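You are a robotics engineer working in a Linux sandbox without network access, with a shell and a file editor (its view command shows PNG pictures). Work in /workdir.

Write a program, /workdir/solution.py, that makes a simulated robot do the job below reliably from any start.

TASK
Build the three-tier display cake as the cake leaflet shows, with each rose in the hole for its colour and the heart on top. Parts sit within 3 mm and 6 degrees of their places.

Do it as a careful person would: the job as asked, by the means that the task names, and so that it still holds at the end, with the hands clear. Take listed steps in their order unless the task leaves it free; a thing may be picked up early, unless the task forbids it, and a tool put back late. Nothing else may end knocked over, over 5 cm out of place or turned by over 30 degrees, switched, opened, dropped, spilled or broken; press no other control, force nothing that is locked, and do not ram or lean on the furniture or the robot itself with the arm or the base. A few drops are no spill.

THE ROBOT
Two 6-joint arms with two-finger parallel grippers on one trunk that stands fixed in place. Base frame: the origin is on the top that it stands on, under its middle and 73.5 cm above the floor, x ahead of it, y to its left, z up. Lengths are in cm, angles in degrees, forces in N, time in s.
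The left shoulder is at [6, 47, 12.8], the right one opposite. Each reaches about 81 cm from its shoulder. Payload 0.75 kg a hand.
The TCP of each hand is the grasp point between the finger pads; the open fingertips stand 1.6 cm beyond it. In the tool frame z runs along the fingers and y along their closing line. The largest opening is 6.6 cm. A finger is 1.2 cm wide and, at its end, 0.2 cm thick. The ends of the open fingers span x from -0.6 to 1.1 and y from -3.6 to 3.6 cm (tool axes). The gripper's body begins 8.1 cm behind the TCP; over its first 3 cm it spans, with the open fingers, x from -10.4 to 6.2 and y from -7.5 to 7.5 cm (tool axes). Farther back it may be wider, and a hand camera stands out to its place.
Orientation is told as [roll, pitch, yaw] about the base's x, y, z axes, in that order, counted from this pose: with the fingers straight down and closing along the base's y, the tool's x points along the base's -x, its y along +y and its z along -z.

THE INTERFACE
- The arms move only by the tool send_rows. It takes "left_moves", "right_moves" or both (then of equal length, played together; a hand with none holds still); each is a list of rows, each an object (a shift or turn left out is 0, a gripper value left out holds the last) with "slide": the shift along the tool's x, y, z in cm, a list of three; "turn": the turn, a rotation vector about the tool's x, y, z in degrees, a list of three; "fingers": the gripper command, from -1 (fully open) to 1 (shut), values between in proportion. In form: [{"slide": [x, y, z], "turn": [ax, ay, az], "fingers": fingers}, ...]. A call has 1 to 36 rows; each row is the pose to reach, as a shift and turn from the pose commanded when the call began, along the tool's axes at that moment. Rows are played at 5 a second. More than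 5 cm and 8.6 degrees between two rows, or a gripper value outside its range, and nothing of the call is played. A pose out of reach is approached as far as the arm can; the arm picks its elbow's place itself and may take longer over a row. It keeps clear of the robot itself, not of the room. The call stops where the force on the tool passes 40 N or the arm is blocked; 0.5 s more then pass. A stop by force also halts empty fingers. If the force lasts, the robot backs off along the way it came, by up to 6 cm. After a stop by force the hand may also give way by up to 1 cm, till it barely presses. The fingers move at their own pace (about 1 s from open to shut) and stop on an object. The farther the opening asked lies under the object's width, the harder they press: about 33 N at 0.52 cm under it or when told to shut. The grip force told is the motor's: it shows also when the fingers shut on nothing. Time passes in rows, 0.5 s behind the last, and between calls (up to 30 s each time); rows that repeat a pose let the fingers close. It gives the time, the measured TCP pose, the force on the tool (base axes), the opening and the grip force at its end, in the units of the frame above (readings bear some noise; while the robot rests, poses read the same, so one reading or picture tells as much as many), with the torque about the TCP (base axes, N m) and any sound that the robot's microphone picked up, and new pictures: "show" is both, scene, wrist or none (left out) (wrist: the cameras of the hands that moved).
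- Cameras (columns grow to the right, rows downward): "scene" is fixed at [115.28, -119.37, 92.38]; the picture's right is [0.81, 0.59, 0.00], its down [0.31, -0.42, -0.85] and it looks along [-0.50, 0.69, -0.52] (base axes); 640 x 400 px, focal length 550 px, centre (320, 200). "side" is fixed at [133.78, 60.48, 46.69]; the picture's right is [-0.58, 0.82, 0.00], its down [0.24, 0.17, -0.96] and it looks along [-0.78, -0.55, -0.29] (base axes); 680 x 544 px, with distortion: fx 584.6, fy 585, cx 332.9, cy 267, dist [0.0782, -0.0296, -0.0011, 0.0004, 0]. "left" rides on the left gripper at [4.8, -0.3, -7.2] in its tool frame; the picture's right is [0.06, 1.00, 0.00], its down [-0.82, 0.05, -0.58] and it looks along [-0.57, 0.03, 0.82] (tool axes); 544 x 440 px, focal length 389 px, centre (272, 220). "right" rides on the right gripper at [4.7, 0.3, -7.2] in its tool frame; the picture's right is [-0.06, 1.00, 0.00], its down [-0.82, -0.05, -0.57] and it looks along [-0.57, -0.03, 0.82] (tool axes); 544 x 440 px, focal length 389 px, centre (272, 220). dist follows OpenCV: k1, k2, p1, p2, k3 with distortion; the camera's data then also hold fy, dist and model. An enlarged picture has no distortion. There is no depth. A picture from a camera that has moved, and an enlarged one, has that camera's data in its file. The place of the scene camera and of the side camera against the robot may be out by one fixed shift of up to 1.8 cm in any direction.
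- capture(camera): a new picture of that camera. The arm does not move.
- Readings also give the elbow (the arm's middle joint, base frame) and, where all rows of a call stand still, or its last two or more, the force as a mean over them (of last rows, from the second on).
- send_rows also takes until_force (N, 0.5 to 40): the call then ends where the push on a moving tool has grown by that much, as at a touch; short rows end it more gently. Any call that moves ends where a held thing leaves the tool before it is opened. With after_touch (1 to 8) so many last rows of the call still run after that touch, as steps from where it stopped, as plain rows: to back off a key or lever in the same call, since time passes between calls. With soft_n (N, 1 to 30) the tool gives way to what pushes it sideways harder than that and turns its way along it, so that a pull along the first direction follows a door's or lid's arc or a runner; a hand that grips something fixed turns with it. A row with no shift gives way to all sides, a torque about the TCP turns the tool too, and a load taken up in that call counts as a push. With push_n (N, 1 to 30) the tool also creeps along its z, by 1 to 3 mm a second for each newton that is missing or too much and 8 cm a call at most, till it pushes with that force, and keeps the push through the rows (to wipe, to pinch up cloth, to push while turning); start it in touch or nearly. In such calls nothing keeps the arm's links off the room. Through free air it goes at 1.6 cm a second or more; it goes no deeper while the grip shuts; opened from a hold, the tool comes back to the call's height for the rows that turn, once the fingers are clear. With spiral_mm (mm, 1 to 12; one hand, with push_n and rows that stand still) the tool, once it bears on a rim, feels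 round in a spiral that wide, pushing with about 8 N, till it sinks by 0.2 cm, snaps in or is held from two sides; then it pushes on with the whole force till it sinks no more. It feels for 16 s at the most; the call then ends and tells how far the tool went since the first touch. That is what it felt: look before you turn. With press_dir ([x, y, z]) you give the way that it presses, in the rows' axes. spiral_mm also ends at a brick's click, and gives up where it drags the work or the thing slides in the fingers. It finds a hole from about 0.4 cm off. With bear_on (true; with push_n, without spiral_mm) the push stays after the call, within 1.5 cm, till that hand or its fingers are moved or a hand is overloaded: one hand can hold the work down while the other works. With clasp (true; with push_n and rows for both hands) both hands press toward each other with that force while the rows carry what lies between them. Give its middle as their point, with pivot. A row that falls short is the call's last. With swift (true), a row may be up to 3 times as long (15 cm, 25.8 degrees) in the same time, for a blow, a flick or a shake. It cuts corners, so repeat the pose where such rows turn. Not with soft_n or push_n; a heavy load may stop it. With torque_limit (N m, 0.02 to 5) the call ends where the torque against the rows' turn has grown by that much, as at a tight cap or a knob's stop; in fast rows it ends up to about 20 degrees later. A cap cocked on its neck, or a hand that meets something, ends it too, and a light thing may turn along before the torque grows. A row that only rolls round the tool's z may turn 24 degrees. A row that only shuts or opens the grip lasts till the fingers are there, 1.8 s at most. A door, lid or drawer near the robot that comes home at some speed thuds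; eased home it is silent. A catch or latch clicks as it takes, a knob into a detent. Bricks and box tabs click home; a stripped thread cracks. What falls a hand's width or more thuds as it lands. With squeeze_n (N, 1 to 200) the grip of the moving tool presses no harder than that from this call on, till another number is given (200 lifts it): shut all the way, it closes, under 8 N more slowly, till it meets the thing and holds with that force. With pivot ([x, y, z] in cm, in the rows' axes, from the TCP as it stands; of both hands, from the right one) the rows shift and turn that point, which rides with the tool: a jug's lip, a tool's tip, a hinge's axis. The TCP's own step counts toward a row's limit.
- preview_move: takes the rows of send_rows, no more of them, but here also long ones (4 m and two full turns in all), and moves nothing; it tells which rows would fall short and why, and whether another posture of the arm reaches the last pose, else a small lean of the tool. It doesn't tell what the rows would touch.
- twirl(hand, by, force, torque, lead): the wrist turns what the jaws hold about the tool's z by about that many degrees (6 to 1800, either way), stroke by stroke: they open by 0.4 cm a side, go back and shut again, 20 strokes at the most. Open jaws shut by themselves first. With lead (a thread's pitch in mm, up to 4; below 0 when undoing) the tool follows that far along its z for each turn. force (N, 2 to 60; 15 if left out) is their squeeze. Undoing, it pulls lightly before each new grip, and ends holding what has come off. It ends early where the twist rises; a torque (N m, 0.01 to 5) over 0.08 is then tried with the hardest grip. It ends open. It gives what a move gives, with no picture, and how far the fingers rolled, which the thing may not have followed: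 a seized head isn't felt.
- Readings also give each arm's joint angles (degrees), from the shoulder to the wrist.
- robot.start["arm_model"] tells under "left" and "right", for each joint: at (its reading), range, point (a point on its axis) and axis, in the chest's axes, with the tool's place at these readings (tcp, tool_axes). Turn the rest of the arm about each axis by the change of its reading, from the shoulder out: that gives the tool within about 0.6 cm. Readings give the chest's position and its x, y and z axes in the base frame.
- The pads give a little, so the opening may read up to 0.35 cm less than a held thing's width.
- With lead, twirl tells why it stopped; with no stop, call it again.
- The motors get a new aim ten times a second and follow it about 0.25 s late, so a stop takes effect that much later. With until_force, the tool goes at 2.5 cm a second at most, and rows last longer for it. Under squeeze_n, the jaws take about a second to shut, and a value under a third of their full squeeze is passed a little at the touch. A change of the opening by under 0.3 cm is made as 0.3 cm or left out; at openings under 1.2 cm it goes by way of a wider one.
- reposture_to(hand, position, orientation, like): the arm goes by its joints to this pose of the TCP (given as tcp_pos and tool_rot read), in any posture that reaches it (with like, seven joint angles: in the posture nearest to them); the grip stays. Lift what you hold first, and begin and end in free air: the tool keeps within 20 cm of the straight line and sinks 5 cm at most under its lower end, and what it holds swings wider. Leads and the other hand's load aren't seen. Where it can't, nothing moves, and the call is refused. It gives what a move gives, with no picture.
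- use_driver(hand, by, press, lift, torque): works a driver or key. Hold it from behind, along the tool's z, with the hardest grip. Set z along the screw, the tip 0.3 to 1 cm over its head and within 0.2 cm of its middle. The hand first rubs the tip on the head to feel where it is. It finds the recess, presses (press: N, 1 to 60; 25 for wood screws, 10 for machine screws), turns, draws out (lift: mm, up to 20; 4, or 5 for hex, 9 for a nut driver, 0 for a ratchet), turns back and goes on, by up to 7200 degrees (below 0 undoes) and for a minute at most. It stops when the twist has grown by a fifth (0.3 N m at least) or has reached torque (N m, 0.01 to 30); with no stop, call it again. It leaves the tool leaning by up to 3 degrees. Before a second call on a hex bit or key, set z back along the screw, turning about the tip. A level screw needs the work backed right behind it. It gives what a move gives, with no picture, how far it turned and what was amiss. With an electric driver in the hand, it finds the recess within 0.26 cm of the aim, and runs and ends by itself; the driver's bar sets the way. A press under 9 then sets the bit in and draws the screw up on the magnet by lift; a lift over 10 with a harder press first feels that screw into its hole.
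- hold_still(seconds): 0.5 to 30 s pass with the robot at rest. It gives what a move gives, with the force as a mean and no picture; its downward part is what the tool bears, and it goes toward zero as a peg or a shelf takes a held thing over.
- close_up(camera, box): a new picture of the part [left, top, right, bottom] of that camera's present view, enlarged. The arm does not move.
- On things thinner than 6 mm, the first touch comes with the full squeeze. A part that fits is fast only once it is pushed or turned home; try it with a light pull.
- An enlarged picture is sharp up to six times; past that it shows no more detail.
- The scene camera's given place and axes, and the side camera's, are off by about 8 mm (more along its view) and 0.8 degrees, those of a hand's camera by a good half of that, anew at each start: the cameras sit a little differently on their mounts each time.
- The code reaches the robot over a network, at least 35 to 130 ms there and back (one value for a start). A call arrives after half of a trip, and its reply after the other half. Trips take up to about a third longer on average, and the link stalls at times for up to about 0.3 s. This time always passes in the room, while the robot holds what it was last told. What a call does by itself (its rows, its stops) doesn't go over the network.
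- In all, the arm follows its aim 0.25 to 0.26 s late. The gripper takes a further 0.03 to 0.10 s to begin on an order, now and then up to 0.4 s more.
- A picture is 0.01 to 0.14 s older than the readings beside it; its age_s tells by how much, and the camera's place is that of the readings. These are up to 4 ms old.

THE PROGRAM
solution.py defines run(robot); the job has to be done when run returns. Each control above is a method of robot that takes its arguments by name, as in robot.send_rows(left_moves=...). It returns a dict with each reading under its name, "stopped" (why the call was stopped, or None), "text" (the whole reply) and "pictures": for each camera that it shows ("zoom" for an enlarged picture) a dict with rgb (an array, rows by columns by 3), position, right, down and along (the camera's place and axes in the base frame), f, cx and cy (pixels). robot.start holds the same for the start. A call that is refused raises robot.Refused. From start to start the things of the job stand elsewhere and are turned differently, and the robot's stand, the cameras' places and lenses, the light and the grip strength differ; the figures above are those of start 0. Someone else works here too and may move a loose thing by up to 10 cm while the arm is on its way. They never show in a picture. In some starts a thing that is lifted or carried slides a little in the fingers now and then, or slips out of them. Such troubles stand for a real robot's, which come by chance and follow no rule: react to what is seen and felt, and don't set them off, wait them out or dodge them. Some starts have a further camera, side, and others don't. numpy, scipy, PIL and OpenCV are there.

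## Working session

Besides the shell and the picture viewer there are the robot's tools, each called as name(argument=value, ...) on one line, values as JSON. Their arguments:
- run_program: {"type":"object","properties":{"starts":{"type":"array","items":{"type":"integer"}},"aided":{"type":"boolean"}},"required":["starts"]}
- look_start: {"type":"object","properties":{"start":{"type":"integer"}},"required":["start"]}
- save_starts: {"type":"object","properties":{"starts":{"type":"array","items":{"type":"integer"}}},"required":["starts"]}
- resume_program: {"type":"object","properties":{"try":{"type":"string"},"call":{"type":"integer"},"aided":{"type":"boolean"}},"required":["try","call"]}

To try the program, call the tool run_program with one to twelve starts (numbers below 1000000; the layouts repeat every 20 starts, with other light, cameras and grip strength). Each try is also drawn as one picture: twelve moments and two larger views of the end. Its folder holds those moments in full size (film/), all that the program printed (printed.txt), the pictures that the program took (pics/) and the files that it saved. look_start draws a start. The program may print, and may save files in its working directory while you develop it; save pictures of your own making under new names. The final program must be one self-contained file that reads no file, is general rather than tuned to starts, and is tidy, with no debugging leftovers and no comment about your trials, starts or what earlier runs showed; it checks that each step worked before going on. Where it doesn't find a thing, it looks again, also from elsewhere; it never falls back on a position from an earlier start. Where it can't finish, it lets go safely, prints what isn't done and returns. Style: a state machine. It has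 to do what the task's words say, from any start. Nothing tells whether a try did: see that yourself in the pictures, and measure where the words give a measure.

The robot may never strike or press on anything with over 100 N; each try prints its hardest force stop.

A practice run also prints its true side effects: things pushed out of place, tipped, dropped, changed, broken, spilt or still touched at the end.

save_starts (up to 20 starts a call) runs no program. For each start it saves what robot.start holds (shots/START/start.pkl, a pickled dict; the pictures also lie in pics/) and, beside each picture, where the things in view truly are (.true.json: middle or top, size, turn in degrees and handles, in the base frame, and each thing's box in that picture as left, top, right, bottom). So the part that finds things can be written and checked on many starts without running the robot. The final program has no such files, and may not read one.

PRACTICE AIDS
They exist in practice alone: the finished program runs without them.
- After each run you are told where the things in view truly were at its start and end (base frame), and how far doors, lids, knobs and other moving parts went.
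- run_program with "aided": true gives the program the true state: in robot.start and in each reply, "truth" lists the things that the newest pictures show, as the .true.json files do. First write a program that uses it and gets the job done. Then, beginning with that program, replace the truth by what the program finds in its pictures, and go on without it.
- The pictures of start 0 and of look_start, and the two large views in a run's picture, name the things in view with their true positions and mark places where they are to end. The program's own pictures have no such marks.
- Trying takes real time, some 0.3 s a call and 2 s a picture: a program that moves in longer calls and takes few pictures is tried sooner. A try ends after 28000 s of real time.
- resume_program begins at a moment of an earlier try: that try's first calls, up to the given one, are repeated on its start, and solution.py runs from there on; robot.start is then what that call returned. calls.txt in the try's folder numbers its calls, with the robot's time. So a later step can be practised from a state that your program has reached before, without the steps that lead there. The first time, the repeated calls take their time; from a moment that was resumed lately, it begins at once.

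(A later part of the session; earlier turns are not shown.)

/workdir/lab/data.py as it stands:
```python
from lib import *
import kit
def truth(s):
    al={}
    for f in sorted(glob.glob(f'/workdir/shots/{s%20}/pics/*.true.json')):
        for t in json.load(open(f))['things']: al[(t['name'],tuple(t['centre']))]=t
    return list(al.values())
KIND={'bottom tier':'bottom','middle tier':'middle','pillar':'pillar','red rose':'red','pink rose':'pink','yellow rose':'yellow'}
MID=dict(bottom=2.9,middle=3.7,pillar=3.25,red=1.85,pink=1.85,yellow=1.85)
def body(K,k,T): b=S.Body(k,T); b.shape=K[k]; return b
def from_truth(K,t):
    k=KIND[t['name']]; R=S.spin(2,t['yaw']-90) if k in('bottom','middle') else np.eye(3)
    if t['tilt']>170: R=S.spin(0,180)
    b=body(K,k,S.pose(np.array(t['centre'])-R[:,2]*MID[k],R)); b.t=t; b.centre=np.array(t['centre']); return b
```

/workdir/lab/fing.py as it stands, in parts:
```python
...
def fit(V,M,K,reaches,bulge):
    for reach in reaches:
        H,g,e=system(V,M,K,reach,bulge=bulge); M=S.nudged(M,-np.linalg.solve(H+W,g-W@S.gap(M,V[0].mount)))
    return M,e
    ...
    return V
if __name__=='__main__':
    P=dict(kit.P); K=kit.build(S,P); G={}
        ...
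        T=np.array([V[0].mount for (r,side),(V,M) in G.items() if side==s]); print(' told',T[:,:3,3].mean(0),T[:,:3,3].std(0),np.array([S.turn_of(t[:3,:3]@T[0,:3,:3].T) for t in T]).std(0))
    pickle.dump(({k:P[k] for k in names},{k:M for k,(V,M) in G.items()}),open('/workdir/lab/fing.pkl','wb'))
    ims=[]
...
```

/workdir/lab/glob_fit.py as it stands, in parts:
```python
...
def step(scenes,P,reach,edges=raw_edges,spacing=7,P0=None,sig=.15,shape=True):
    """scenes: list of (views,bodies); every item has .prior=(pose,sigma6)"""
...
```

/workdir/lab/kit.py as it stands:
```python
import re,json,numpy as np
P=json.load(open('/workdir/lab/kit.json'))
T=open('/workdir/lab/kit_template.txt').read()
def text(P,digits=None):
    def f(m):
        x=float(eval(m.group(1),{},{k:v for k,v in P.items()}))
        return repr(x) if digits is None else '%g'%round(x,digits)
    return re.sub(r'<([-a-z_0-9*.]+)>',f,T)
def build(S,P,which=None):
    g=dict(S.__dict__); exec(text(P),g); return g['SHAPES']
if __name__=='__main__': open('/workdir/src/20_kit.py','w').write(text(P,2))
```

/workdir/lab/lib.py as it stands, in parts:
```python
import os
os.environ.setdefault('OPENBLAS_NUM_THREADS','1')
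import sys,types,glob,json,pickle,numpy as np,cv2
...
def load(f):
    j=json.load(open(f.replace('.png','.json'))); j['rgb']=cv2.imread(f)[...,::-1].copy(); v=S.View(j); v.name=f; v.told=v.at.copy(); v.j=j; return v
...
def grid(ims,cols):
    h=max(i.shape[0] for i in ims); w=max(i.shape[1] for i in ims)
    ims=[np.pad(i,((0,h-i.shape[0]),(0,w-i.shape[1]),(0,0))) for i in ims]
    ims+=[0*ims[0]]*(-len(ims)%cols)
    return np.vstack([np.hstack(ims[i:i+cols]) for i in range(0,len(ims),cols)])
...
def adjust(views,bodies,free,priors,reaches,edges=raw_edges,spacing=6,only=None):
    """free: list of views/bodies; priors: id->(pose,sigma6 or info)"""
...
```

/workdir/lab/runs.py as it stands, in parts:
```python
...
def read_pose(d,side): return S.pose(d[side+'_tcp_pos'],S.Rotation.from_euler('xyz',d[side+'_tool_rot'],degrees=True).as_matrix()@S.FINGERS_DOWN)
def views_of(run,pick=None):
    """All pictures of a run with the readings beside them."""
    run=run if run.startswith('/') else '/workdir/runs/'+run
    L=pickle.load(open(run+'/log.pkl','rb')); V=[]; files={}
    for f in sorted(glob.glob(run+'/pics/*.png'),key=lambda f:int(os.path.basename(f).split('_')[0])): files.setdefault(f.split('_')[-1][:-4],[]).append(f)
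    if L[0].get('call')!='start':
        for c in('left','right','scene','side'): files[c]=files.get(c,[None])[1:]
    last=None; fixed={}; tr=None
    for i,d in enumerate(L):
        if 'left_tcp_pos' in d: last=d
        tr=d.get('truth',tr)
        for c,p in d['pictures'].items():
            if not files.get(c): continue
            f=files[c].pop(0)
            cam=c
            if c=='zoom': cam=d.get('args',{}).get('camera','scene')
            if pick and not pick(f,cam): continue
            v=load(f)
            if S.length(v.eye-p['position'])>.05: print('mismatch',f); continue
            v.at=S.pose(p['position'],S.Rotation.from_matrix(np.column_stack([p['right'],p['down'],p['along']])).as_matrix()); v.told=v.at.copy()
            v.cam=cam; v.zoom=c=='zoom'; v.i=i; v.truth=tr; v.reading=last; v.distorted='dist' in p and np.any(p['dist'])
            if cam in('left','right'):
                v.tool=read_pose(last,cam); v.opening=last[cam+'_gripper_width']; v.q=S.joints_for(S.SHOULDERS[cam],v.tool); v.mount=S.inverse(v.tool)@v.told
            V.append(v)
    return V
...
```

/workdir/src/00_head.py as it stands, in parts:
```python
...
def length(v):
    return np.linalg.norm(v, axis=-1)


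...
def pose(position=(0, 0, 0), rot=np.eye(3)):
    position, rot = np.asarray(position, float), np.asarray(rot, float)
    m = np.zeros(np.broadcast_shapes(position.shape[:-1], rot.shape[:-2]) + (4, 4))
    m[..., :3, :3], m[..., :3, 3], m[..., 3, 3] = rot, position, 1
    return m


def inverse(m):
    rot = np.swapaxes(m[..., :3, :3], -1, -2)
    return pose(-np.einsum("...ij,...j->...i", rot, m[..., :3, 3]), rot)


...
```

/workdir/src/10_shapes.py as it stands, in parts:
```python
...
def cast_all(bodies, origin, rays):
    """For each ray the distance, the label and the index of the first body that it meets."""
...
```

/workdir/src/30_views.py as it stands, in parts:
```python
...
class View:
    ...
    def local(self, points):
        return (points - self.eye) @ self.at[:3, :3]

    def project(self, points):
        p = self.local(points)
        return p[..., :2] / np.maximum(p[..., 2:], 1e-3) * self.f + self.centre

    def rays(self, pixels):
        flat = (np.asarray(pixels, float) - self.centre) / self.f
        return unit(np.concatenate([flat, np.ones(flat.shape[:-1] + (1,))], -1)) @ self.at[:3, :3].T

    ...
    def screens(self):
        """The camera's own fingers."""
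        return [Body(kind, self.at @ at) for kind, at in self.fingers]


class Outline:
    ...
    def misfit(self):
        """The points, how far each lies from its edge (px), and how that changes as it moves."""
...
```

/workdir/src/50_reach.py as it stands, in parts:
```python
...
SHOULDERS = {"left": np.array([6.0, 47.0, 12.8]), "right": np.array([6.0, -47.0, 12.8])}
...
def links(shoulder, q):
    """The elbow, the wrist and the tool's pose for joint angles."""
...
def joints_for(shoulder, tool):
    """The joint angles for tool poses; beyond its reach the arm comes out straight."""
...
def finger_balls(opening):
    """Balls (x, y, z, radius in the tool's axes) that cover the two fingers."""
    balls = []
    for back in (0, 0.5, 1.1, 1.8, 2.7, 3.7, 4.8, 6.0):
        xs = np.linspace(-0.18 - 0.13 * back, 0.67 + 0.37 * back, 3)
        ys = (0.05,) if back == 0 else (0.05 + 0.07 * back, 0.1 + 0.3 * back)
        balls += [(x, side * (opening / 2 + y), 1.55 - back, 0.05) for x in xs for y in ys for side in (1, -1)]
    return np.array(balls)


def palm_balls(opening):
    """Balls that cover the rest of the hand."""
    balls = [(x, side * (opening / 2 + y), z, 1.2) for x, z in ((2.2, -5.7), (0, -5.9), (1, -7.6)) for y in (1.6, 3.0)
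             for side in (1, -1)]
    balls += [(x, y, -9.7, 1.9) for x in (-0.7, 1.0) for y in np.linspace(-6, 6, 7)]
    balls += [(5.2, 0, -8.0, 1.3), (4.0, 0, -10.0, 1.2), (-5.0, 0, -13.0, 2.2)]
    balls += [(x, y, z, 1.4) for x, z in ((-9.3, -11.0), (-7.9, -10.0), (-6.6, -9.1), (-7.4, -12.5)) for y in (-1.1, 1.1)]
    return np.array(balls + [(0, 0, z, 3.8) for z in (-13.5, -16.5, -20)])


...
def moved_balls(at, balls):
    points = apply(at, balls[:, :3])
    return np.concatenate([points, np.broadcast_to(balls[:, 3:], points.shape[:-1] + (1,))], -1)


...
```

View /workdir/v/a.png

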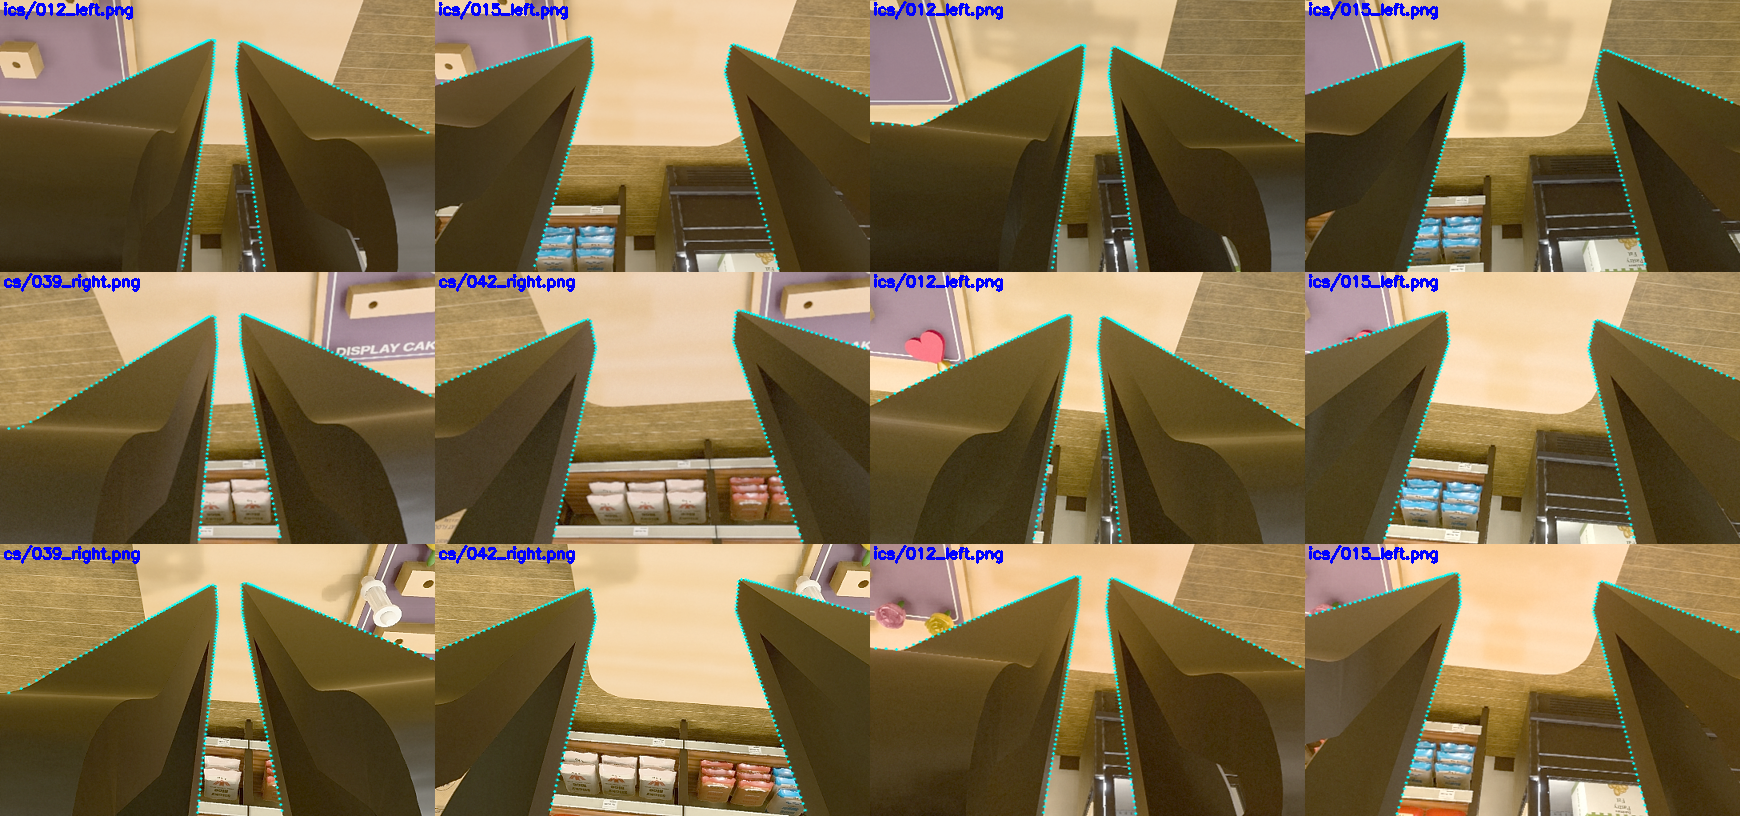

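```bash
cd /workdir && python3 - <<'E'
import json,pickle
P=json.load(open('lab/kit.json')); P.update({k:round(v,3) for k,v in pickle.load(open('lab/fing.pkl','rb'))[0].items()}); json.dump(P,open('lab/kit.json','w'))
s=open('src/50_reach.py').read()
s=s.replace("xs = np.linspace(-0.18 - 0.13 * back, 0.67 + 0.37 * back, 3)","xs = np.linspace(0.05 - 0.36 * back, 0.95 + 0.2 * back, 3)")
s=s.replace("(0.05 + 0.07 * back, 0.1 + 0.3 * back)","(0.05 + 0.1 * back, 0.12 + 0.44 * back)")
s=s.replace("((2.2, -5.7), (0, -5.9), (1, -7.6))","((1.9, -5.3), (-1.3, -5.6), (1.5, -7.4))")
open('src/50_reach.py','w').write(s)
E
python3 lab/kit.py; mkdir -p net data
cat > lab/train.py <<'E'
"""usage: train.py out steps lr init|- set[:weight] ..."""
import os; os.environ['OPENBLAS_NUM_THREADS']='1'
import sys,glob,pickle,time,numpy as np,cv2
from numpy.lib.stride_tricks import as_strided
cv2.setNumThreads(1)
NL=24; C=[20,32,48,48,48]; f4=np.float32
def layout():
    L={'in':(3,12,C[0])}
    for i in range(1,5): L[f'down{i}']=(3,C[i-1],C[i]); L[f'mix{i}']=(3,C[i],C[i])
    for i in range(3,-1,-1): L[f'up{i}']=(1,C[i+1],C[i]); L[f'join{i}']=(3,C[i],C[i])
    L['out']=(1,C[0],NL); return L
LAY=layout()
def init(rng):
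    W={}
    for n,(k,a,b) in LAY.items():
        w=rng.normal(0,np.sqrt(2/(k*k*a))*(.4 if n[:3] in('mix','joi','out') else .7 if n[:2]=='up' else 1),(k*k*a+1,b)).astype(f4); w[-1]=0; W[n]=w
    return W
def cols(x,s):
    n,h,w,c=x.shape; p=np.zeros((n,h+2,w+2,c),f4); p[:,1:-1,1:-1]=x; st=p.strides
    return as_strided(p,(n,h//s,w//s,3,3*c),(st[0],st[1]*s,st[2]*s,st[1],st[3])).reshape(-1,9*c)
class Net:
    def __init__(s,W): s.W=W
    def conv(s,n,x,st=1):
        w=s.W[n]; X=cols(x,st) if LAY[n][0]==3 else x.reshape(-1,x.shape[-1]); s.c[n]=(X,x.shape)
        y=X@w[:-1]; y+=w[-1]; return y.reshape(x.shape[0],x.shape[1]//st,x.shape[2]//st,-1)
    def back(s,n,d,st=1,need=True):
        X,sh=s.c[n]; w=s.W[n]; D=d.reshape(-1,d.shape[-1]); g=s.G[n]; g[:-1]+=X.T@D; g[-1]+=np.ones(len(D),f4)@D
        if not need: return
        if LAY[n][0]==1: return (D@w[:-1].T).reshape(sh)
        c=sh[-1]
        if st==1: return (cols(d,1)@w[:-1].reshape(3,3,c,-1)[::-1,::-1].transpose(0,1,3,2).reshape(-1,c)).reshape(sh)
        dc=(D@w[:-1].T).reshape(*d.shape[:3],3,3,c); p=np.zeros((sh[0],sh[1]+2,sh[2]+2,c),f4)
        for i in range(3):
            for j in range(3): p[:,i:i+sh[1]:2,j:j+sh[2]:2]+=dc[:,:,:,i,j]
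        return p[:,1:-1,1:-1]
    def fwd(s,im):
        s.c={}; n,h,w,_=im.shape; x=im.reshape(n,h//2,2,w//2,2,3).transpose(0,1,3,2,4,5).reshape(n,h//2,w//2,12); a=s.a={}
        x=a['e0']=np.maximum(s.conv('in',x),0)
        for i in range(1,5):
            x=a[f'd{i}']=np.maximum(s.conv(f'down{i}',x,2),0); x=a[f'e{i}']=np.maximum(x+s.conv(f'mix{i}',x),0)
        for i in range(3,-1,-1):
            u=s.conv(f'up{i}',x); u=np.stack([cv2.resize(v,None,fx=2,fy=2) for v in u])
            x=a[f'u{i}']=np.maximum(u+a[f'e{i}'],0); x=a[f'j{i}']=np.maximum(x+s.conv(f'join{i}',x),0)
        return s.conv('out',x)
    def bwd(s,d):
        a=s.a; d=s.back('out',d); skip={}; k=np.array([.25,.75,.75,.25],f4)
        for i in range(4):
            d=d*(a[f'j{i}']>0); d+=s.back(f'join{i}',d); d*=a[f'u{i}']>0; skip[i]=d
            p=np.pad(d,((0,0),(1,1),(1,1),(0,0)),'edge'); p=.25*(p[:,0:-2:2]+p[:,3::2])+.75*(p[:,1:-1:2]+p[:,2::2]); p=.25*(p[:,:,0:-2:2]+p[:,:,3::2])+.75*(p[:,:,1:-1:2]+p[:,:,2::2])
            d=s.back(f'up{i}',p)
        for i in range(4,0,-1):
            d=d*(a[f'e{i}']>0); d+=s.back(f'mix{i}',d); d*=a[f'd{i}']>0; d=s.back(f'down{i}',d,2)+skip[i-1]
        s.back('in',d*(a['e0']>0),need=False)
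def prep(rgb): return (rgb.astype(f4)-128)/64
# OTHER MAT RACK BORE ICING TRIM PLATE FOOT KNOB SOCKET RRING PRING YRING PILLAR SPIGOT CAP RED PINK YELLOW STEM HEART PIN FINGER LEAFLET
PICK=np.array([7,1.5,2,1,2,1,1.5,1.2,2,1.5,1,1,1,5,2.5,2,2.5,2.5,2.5,3,2,1.5,1,1.5])
CW=np.array([1,1,1,2,1,1,1.3,2,2,2.5,2.5,2.5,2.5,2,2.5,2.5,2,2,2,3,2,2.5,1,1],f4)
class Data:
    def __init__(s,sets):
        s.items=[]; s.by=[[] for _ in range(NL)]; s.w=[[] for _ in range(NL)]
        for t in sets:
            name,_,wt=t.partition(':')
            for f in sorted(glob.glob(f'/workdir/data/{name}.idx')):
                mm=np.memmap(f[:-4]+'.bin',np.uint8,'r')
                for off,h,w,spots in pickle.load(open(f,'rb')):
                    for c,(p,count) in spots.items(): s.by[c].append(len(s.items)); s.w[c].append(float(wt or 1)*min(count,3000)**.5)
                    s.items.append((mm[off:off+h*w*4].reshape(h,w,4),spots))
        s.w=[np.cumsum(w) for w in s.w]; p=PICK*[len(b)>0 for b in s.by]; s.p=p/p.sum(); print(len(s.items),'pictures',flush=True)
    def crop(s,rng,N=160):
        c=rng.choice(NL,p=s.p); im,spots=s.items[s.by[c][np.searchsorted(s.w[c],rng.random()*s.w[c][-1])]]
        p=spots[c][0]; x,y=p[rng.integers(len(p))]+rng.normal(0,22,2); z=np.exp(rng.normal(.03,.22))
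        M=cv2.getRotationMatrix2D((float(x),float(y)),rng.uniform(0,360) if rng.random()<.5 else rng.normal(0,12),z); M[:,2]+=(N-1)/2-np.array([x,y])
        if rng.random()<.5: M[0]*=-1; M[0,2]+=N-1
        im=np.asarray(im); a=cv2.warpAffine(im,M,(N,N),flags=cv2.INTER_LINEAR,borderMode=cv2.BORDER_REPLICATE)[...,:3].astype(f4)/255
        l=cv2.warpAffine(im,M,(N,N),flags=cv2.INTER_NEAREST,borderMode=cv2.BORDER_CONSTANT,borderValue=(0,0,0,255))[...,3]
        g=a.mean(2,keepdims=True); a=g+(a-g)*f4(np.exp(rng.normal(0,.13)))
        a=a*(np.exp(rng.normal(0,.17)+rng.normal(0,.03,3)+rng.normal(0,.045)*np.array([1,0,-1]))).astype(f4)
        if rng.random()<.3: a=a*np.exp(cv2.resize(rng.normal(0,.2,(4,4)).astype(f4),(N,N),interpolation=cv2.INTER_CUBIC))[...,None]
        a=cv2.pow(np.clip(a,0,1),float(np.exp(rng.normal(0,.12)))); u=rng.random()
        if u<.3: a=cv2.GaussianBlur(a,(0,0),rng.uniform(.4,1.4))
        elif u<.55: a=a+(a-cv2.GaussianBlur(a,(0,0),1.))*f4(rng.uniform(.3,1.3))
        if rng.random()<.5: o=rng.integers(len(NOISE)-a.size); a=a+NOISE[o:o+a.size].reshape(a.shape)*f4(rng.uniform(0,.025))
        return prep(np.clip(a,0,1)*255),l
NOISE=np.random.default_rng(0).normal(0,1,1000000).astype(f4)
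def ortho(G):
    t=G.shape[0]>G.shape[1]; X=(G.T if t else G)/(np.linalg.norm(G)+1e-12)
    for _ in range(5): A=X@X.T; X=3.4445*X+(-4.775*A+2.0315*A@A)@X
    return X.T if t else X
if __name__=='__main__':
    out,steps,lr,ini=sys.argv[1],int(sys.argv[2]),float(sys.argv[3]),sys.argv[4]; rng=np.random.default_rng(int(time.time()))
    D=Data(sys.argv[5:]); W=init(rng) if ini=='-' else pickle.load(open(f'/workdir/net/{ini}.pkl','rb')); net=Net(W); B=12; N=160; H=N//2
    m={k:0*w for k,w in W.items()}; v={k:0*w for k,w in W.items()}; t0=time.time(); acc=[]; base=np.arange(2*H*H)*NL
    for it in range(1,steps+1):
        net.G={k:np.zeros_like(w) for k,w in W.items()}; loss=0
        for _ in range(B//2):
            cr=[D.crop(rng) for _ in range(2)]; z=net.fwd(np.stack([c[0] for c in cr])); l=np.stack([c[1] for c in cr]).reshape(2,H,2,H,2).transpose(2,4,0,1,3).reshape(4,-1)
            ok=(l<NL).all(0); l=np.minimum(l,NL-1); z=z.reshape(-1,NL); np.clip(z,-40,40,out=z); np.exp(z,out=z); tot=z@np.ones(NL,f4)
            mixed=cv2.dilate((l!=l[0]).any(0).reshape(-1,H).astype(np.uint8),np.ones((5,5))).ravel()
            cw=cv2.blur(cv2.dilate(CW[l].max(0).reshape(-1,H),np.ones((7,7))),(3,3)).ravel(); w=ok*cw*(1+f4(.5)*mixed)/f4(B*H*H)
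            flat=z.ravel(); loss-=sum((w*np.log(flat[base+k]/tot+1e-9)).sum() for k in l)/4
            z*=(w/tot)[:,None]
            for k in l: flat[base+k]-=w/4
            net.bwd(z.reshape(2,H,H,NL))
        rate=lr*min(1,it/40)*min(1,max(.01,(1-it/steps)/.7)); norm=np.sqrt(sum((g*g).sum() for g in net.G.values())); acc.append((loss,norm)); clip=min(1,2*np.median([a[1] for a in acc[-50:]])/norm)
        for k,w in W.items():
            g=net.G[k]*f4(clip); m[k]=.92*m[k]+.08*g; v[k]=.99*v[k]+.01*g*g; step=m[k]/(np.sqrt(v[k]/(1-.99**it))+1e-9)*(.5 if k in('in','out') else .3)
            if k!='out': step[:-1]=ortho(.92*m[k][:-1]+.08*g[:-1])+.03*w[:-1]
            w-=f4(rate)*step.astype(f4)
        if it%250==0 or it in(20,steps):
            print(it,'loss %.4f'%np.mean([a[0] for a in acc[-250:]]),'t',round(time.time()-t0),flush=True); pickle.dump(W,open(f'/workdir/net/{out}.tmp','wb')); os.replace(f'/workdir/net/{out}.tmp',f'/workdir/net/{out}.pkl')
E
cat > lab/label.py <<'E'
from runs import *
PAL=np.array([(40,40,40),(120,70,140),(200,150,90),(0,0,0),(230,230,230),(150,20,70),(220,170,0),(255,110,0),(255,220,90),(0,140,140),(255,0,0),(255,150,220),(255,255,0),(120,200,255),(0,60,255),(0,255,255),(190,0,0),(255,90,170),(190,190,0),(0,220,0),(255,80,80),(170,110,40),(90,90,110),(170,220,170)]+[(255,0,255)]*232,np.uint8)
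def render(v,B,step=1):
    w,h=v.size; xs,ys=np.meshgrid(np.arange(0,w,step)+(step-1)/2,np.arange(0,h,step)+(step-1)/2); R=v.rays(np.stack([xs,ys],-1)).reshape(-1,3)
    out=[S.cast_all(list(B)+v.screens(),v.eye,R[i:i+8000]) for i in range(0,len(R),8000)]
    far,l,idx=[np.concatenate(x).reshape(xs.shape) for x in zip(*out)]
    return np.maximum(l,0).astype(np.uint8),far,idx
def ball_mask(v,balls,far):
    m=np.zeros(far.shape,np.uint8)
    for *c,r in balls:
        c=np.array(c); z=v.local(c)[2]
        if z<r+.5: continue
        t=np.zeros_like(m); p=v.project(c); d=S.length(c-v.eye)
        if np.abs(p).max()>3000: continue
        cv2.circle(t,tuple(int(x) for x in p),int(r*v.f/z*d/z)+1,1,-1); m|=t&(far>d-r)
    return m>0
def arm_balls(d,side,grow=1.2):
    T=read_pose(d,side); w=d[side+'_gripper_width']; sh=S.SHOULDERS[side]; e,wr_,_=S.links(sh,S.joints_for(sh,T))
    b=np.vstack([S.moved_balls(T,S.palm_balls(w)),S.moved_balls(T,S.finger_balls(w)[::4])]+[[[*(a+(b-a)*t),4.5] for t in np.linspace(0,1,7)] for a,b in((sh,e),(e,wr_))]+[[[*sh[:2],z,10] for z in(0,8)]]); b[:,3]+=grow; return b
class Writer:
    def __init__(s,name): s.f=open(f'/workdir/data/{name}.bin','wb'); s.name=name; s.idx=[]; s.rng=np.random.default_rng(0)
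    def add(s,rgb,l):
        spots={}
        for c in np.unique(l):
            if c==255: continue
            y,x=np.nonzero(l==c)
            if len(x)<12: continue
            i=s.rng.integers(len(x),size=30); spots[int(c)]=(np.column_stack([x[i],y[i]]).astype(np.int16),len(x))
        s.idx.append((s.f.tell(),*l.shape,spots)); s.f.write(np.dstack([rgb,l]).tobytes())
    def close(s): s.f.close(); pickle.dump(s.idx,open(f'/workdir/data/{s.name}.idx','wb'))
def blend(rgb,l): return (rgb*.5+PAL[l]*.5).astype(np.uint8)
def set_fingers(v,M): v.fingers=[(k,S.inverse(M)@S.pose([0,s*v.opening/2,0])) for k,s in(('finger+',1),('finger-',-1))]
E
cat > lab/l0.py <<'E'
from label import *
import fing
K=kit.build(S,kit.P); P,sc=pickle.load(open('/workdir/lab/g3.pkl','rb')); Wt=Writer('v0'); ims=[]
for s,(cams,BB) in zip((2,6,7),sc):
    B=[body(K,k,T) for k,T in BB]; V=[v for v in views_of(f'005_start{s}') if v.name[9:] in cams]
    balls=[[*t['centre'],2.3] for t in truth(s) if t['tilt'] not in(0,180)]+([[29.8,32.5,3.2,5.8]] if s==6 else [])
    for side in('left','right'):
        H=fing.prep([v for v in V if v.cam==side]); M,e=fing.fit(H[::3],H[0].mount,K,[45,40,30,20,12,8,5,3],False)
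        for v in H: set_fingers(v,M)
    for v in V:
        v.at=cams[v.name[9:]]; best=None
        for reaches in([4,3],[16,12,8,5,3],[30,20,12,8,5,3]):
            v.at=cams[v.name[9:]]; O,H=adjust([v],B,[v],{id(v):(v.at,[2,2,2,4,4,4])},reaches)
            e=np.concatenate([o.misfit()[1] for o in O]); w=np.concatenate([o.weight for o in O]); q=(w*np.exp(-e*e/2)).sum()/w.sum()
            if best is None or q>best[0]: best=q,v.at
            if q>.72: break
        v.at=best[1]; v.q_=best[0]
        if best[0]<.62: continue
        l,far,_=render(v,B); m=ball_mask(v,balls,np.where(l==S.FINGER,far,1e9))
        for side in('left','right'):
            if side!=v.cam: m|=ball_mask(v,arm_balls(v.reading,side),far)&(l!=0)
        l[m]=255; Wt.add(v.rgb,l); ims.append(blend(v.rgb,l)[::2,::2])
    print(s,np.sort([v.q_ for v in V]),flush=True)
Wt.close(); print(len(ims)); wr('a.png',grid(ims[::6][:20],5))
E
time python3 lab/l0.py && (nohup python3 lab/train.py v0 3000 0.02 - v0 > net/v0.log 2>&1 &) ; sleep 15; cat net/v0.log
```

```text
2 [0.63 0.66 0.68 0.69 0.69 0.71 0.72 0.73 0.74 0.74 0.76 0.76 0.76 0.77 0.78 0.78 0.79 0.79 0.79 0.79 0.8  0.81 0.81 0.82 0.82 0.82 0.83 0.83 0.83 0.84 0.84 0.85 0.85 0.86 0.87 0.87 0.87 0.87 0.87
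 0.87 0.88 0.88 0.89 0.89 0.9  0.9  0.9 ]
6 [0.64 0.69 0.69 0.72 0.72 0.73 0.73 0.73 0.74 0.74 0.75 0.75 0.75 0.76 0.77 0.77 0.77 0.77 0.78 0.78 0.78 0.78 0.8  0.83 0.83 0.84 0.87 0.87 0.87 0.88 0.89 0.89 0.9  0.9  0.9  0.9  0.9  0.91 0.91
 0.91 0.91 0.91 0.91]
7 [0.69 0.7  0.71 0.71 0.72 0.72 0.73 0.73 0.73 0.74 0.74 0.74 0.74 0.74 0.74 0.74 0.76 0.76 0.77 0.77 0.77 0.79 0.79 0.8  0.8  0.8  0.8  0.81 0.82 0.82 0.83 0.84 0.86 0.86 0.86 0.87 0.88 0.88 0.88
 0.88 0.88 0.88 0.89 0.89]
134
134 pictures
20 loss 3.6508 t 4
real	1m37.823s
user	1m33.289s
sys	0m0.572s
```

View /workdir/v/a.png

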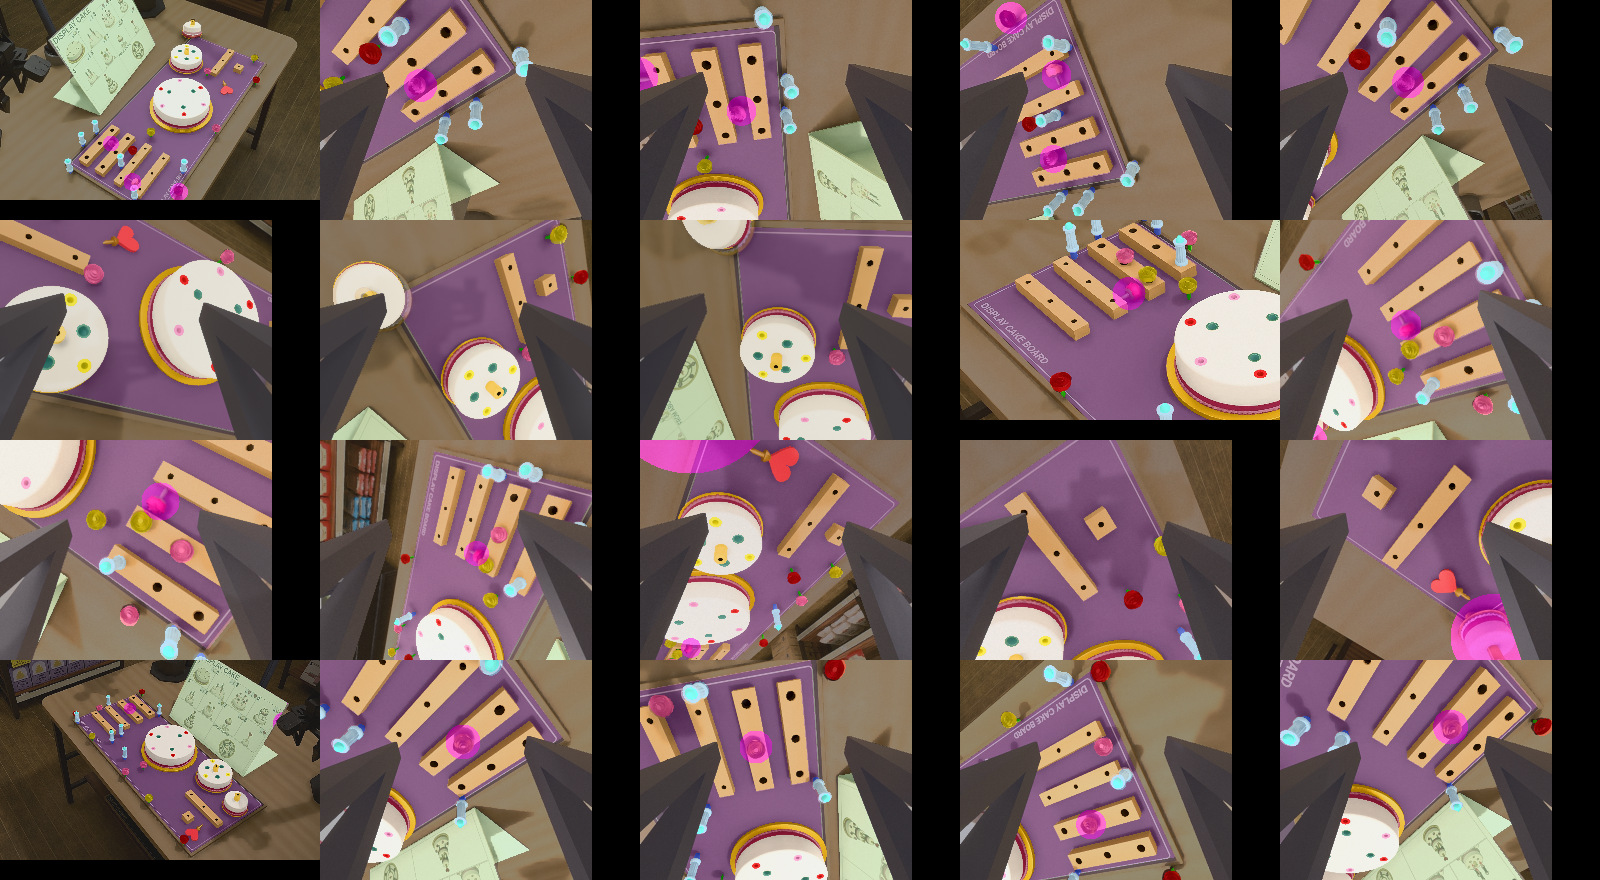

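```bash
cd /workdir && tail -5 net/v0.log; ls -la net data; ps aux | grep train.py | head -3; wc -l src/* lab/*.py exp/*.py
```

```text
134 pictures
20 loss 3.6508 t 4
250 loss 1.4864 t 46
data:
total 126392
drwxr-xr-x  2 agent agent      4096 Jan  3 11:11 .
drwxr-xr-x 12 agent agent      4096 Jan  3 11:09 ..
-rw-r--r--  1 agent agent 129029120 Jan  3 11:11 v0.bin
-rw-r--r--  1 agent agent    384874 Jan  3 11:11 v0.idx

net:
total 784
drwxr-xr-x  2 agent agent   4096 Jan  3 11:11 .
drwxr-xr-x 12 agent agent   4096 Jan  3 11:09 ..
-rw-r--r--  1 agent agent     53 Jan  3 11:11 v0.log
-rw-r--r--  1 agent agent 788497 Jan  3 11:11 v0.pkl
agent     2869  0.0  0.0   4324  2600 ?        S    11:11   0:00 grep train.py
  113 src/00_head.py
  155 src/10_shapes.py
   94 src/20_kit.py
   83 src/30_views.py
  101 src/50_reach.py
   10 src/55_misreading.py
  138 src/60_arm.py
   14 lab/data.py
   21 lab/em3.py
   17 lab/f1.py
   20 lab/f2.py
   20 lab/f3.py
   64 lab/fing.py
   25 lab/g1.py
    9 lab/g2.py
   34 lab/g3.py
   53 lab/glob_fit.py
   11 lab/kit.py
   24 lab/l0.py
   32 lab/label.py
   66 lab/lib.py
   14 lab/m1.py
   29 lab/runs.py
  110 lab/train.py
   78 exp/base.py
   54 exp/collect.py
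   17 exp/e1.py
   27 exp/e2.py
   18 exp/e3.py
   29 exp/e4.py
   14 exp/rec.py
 1494 total
```

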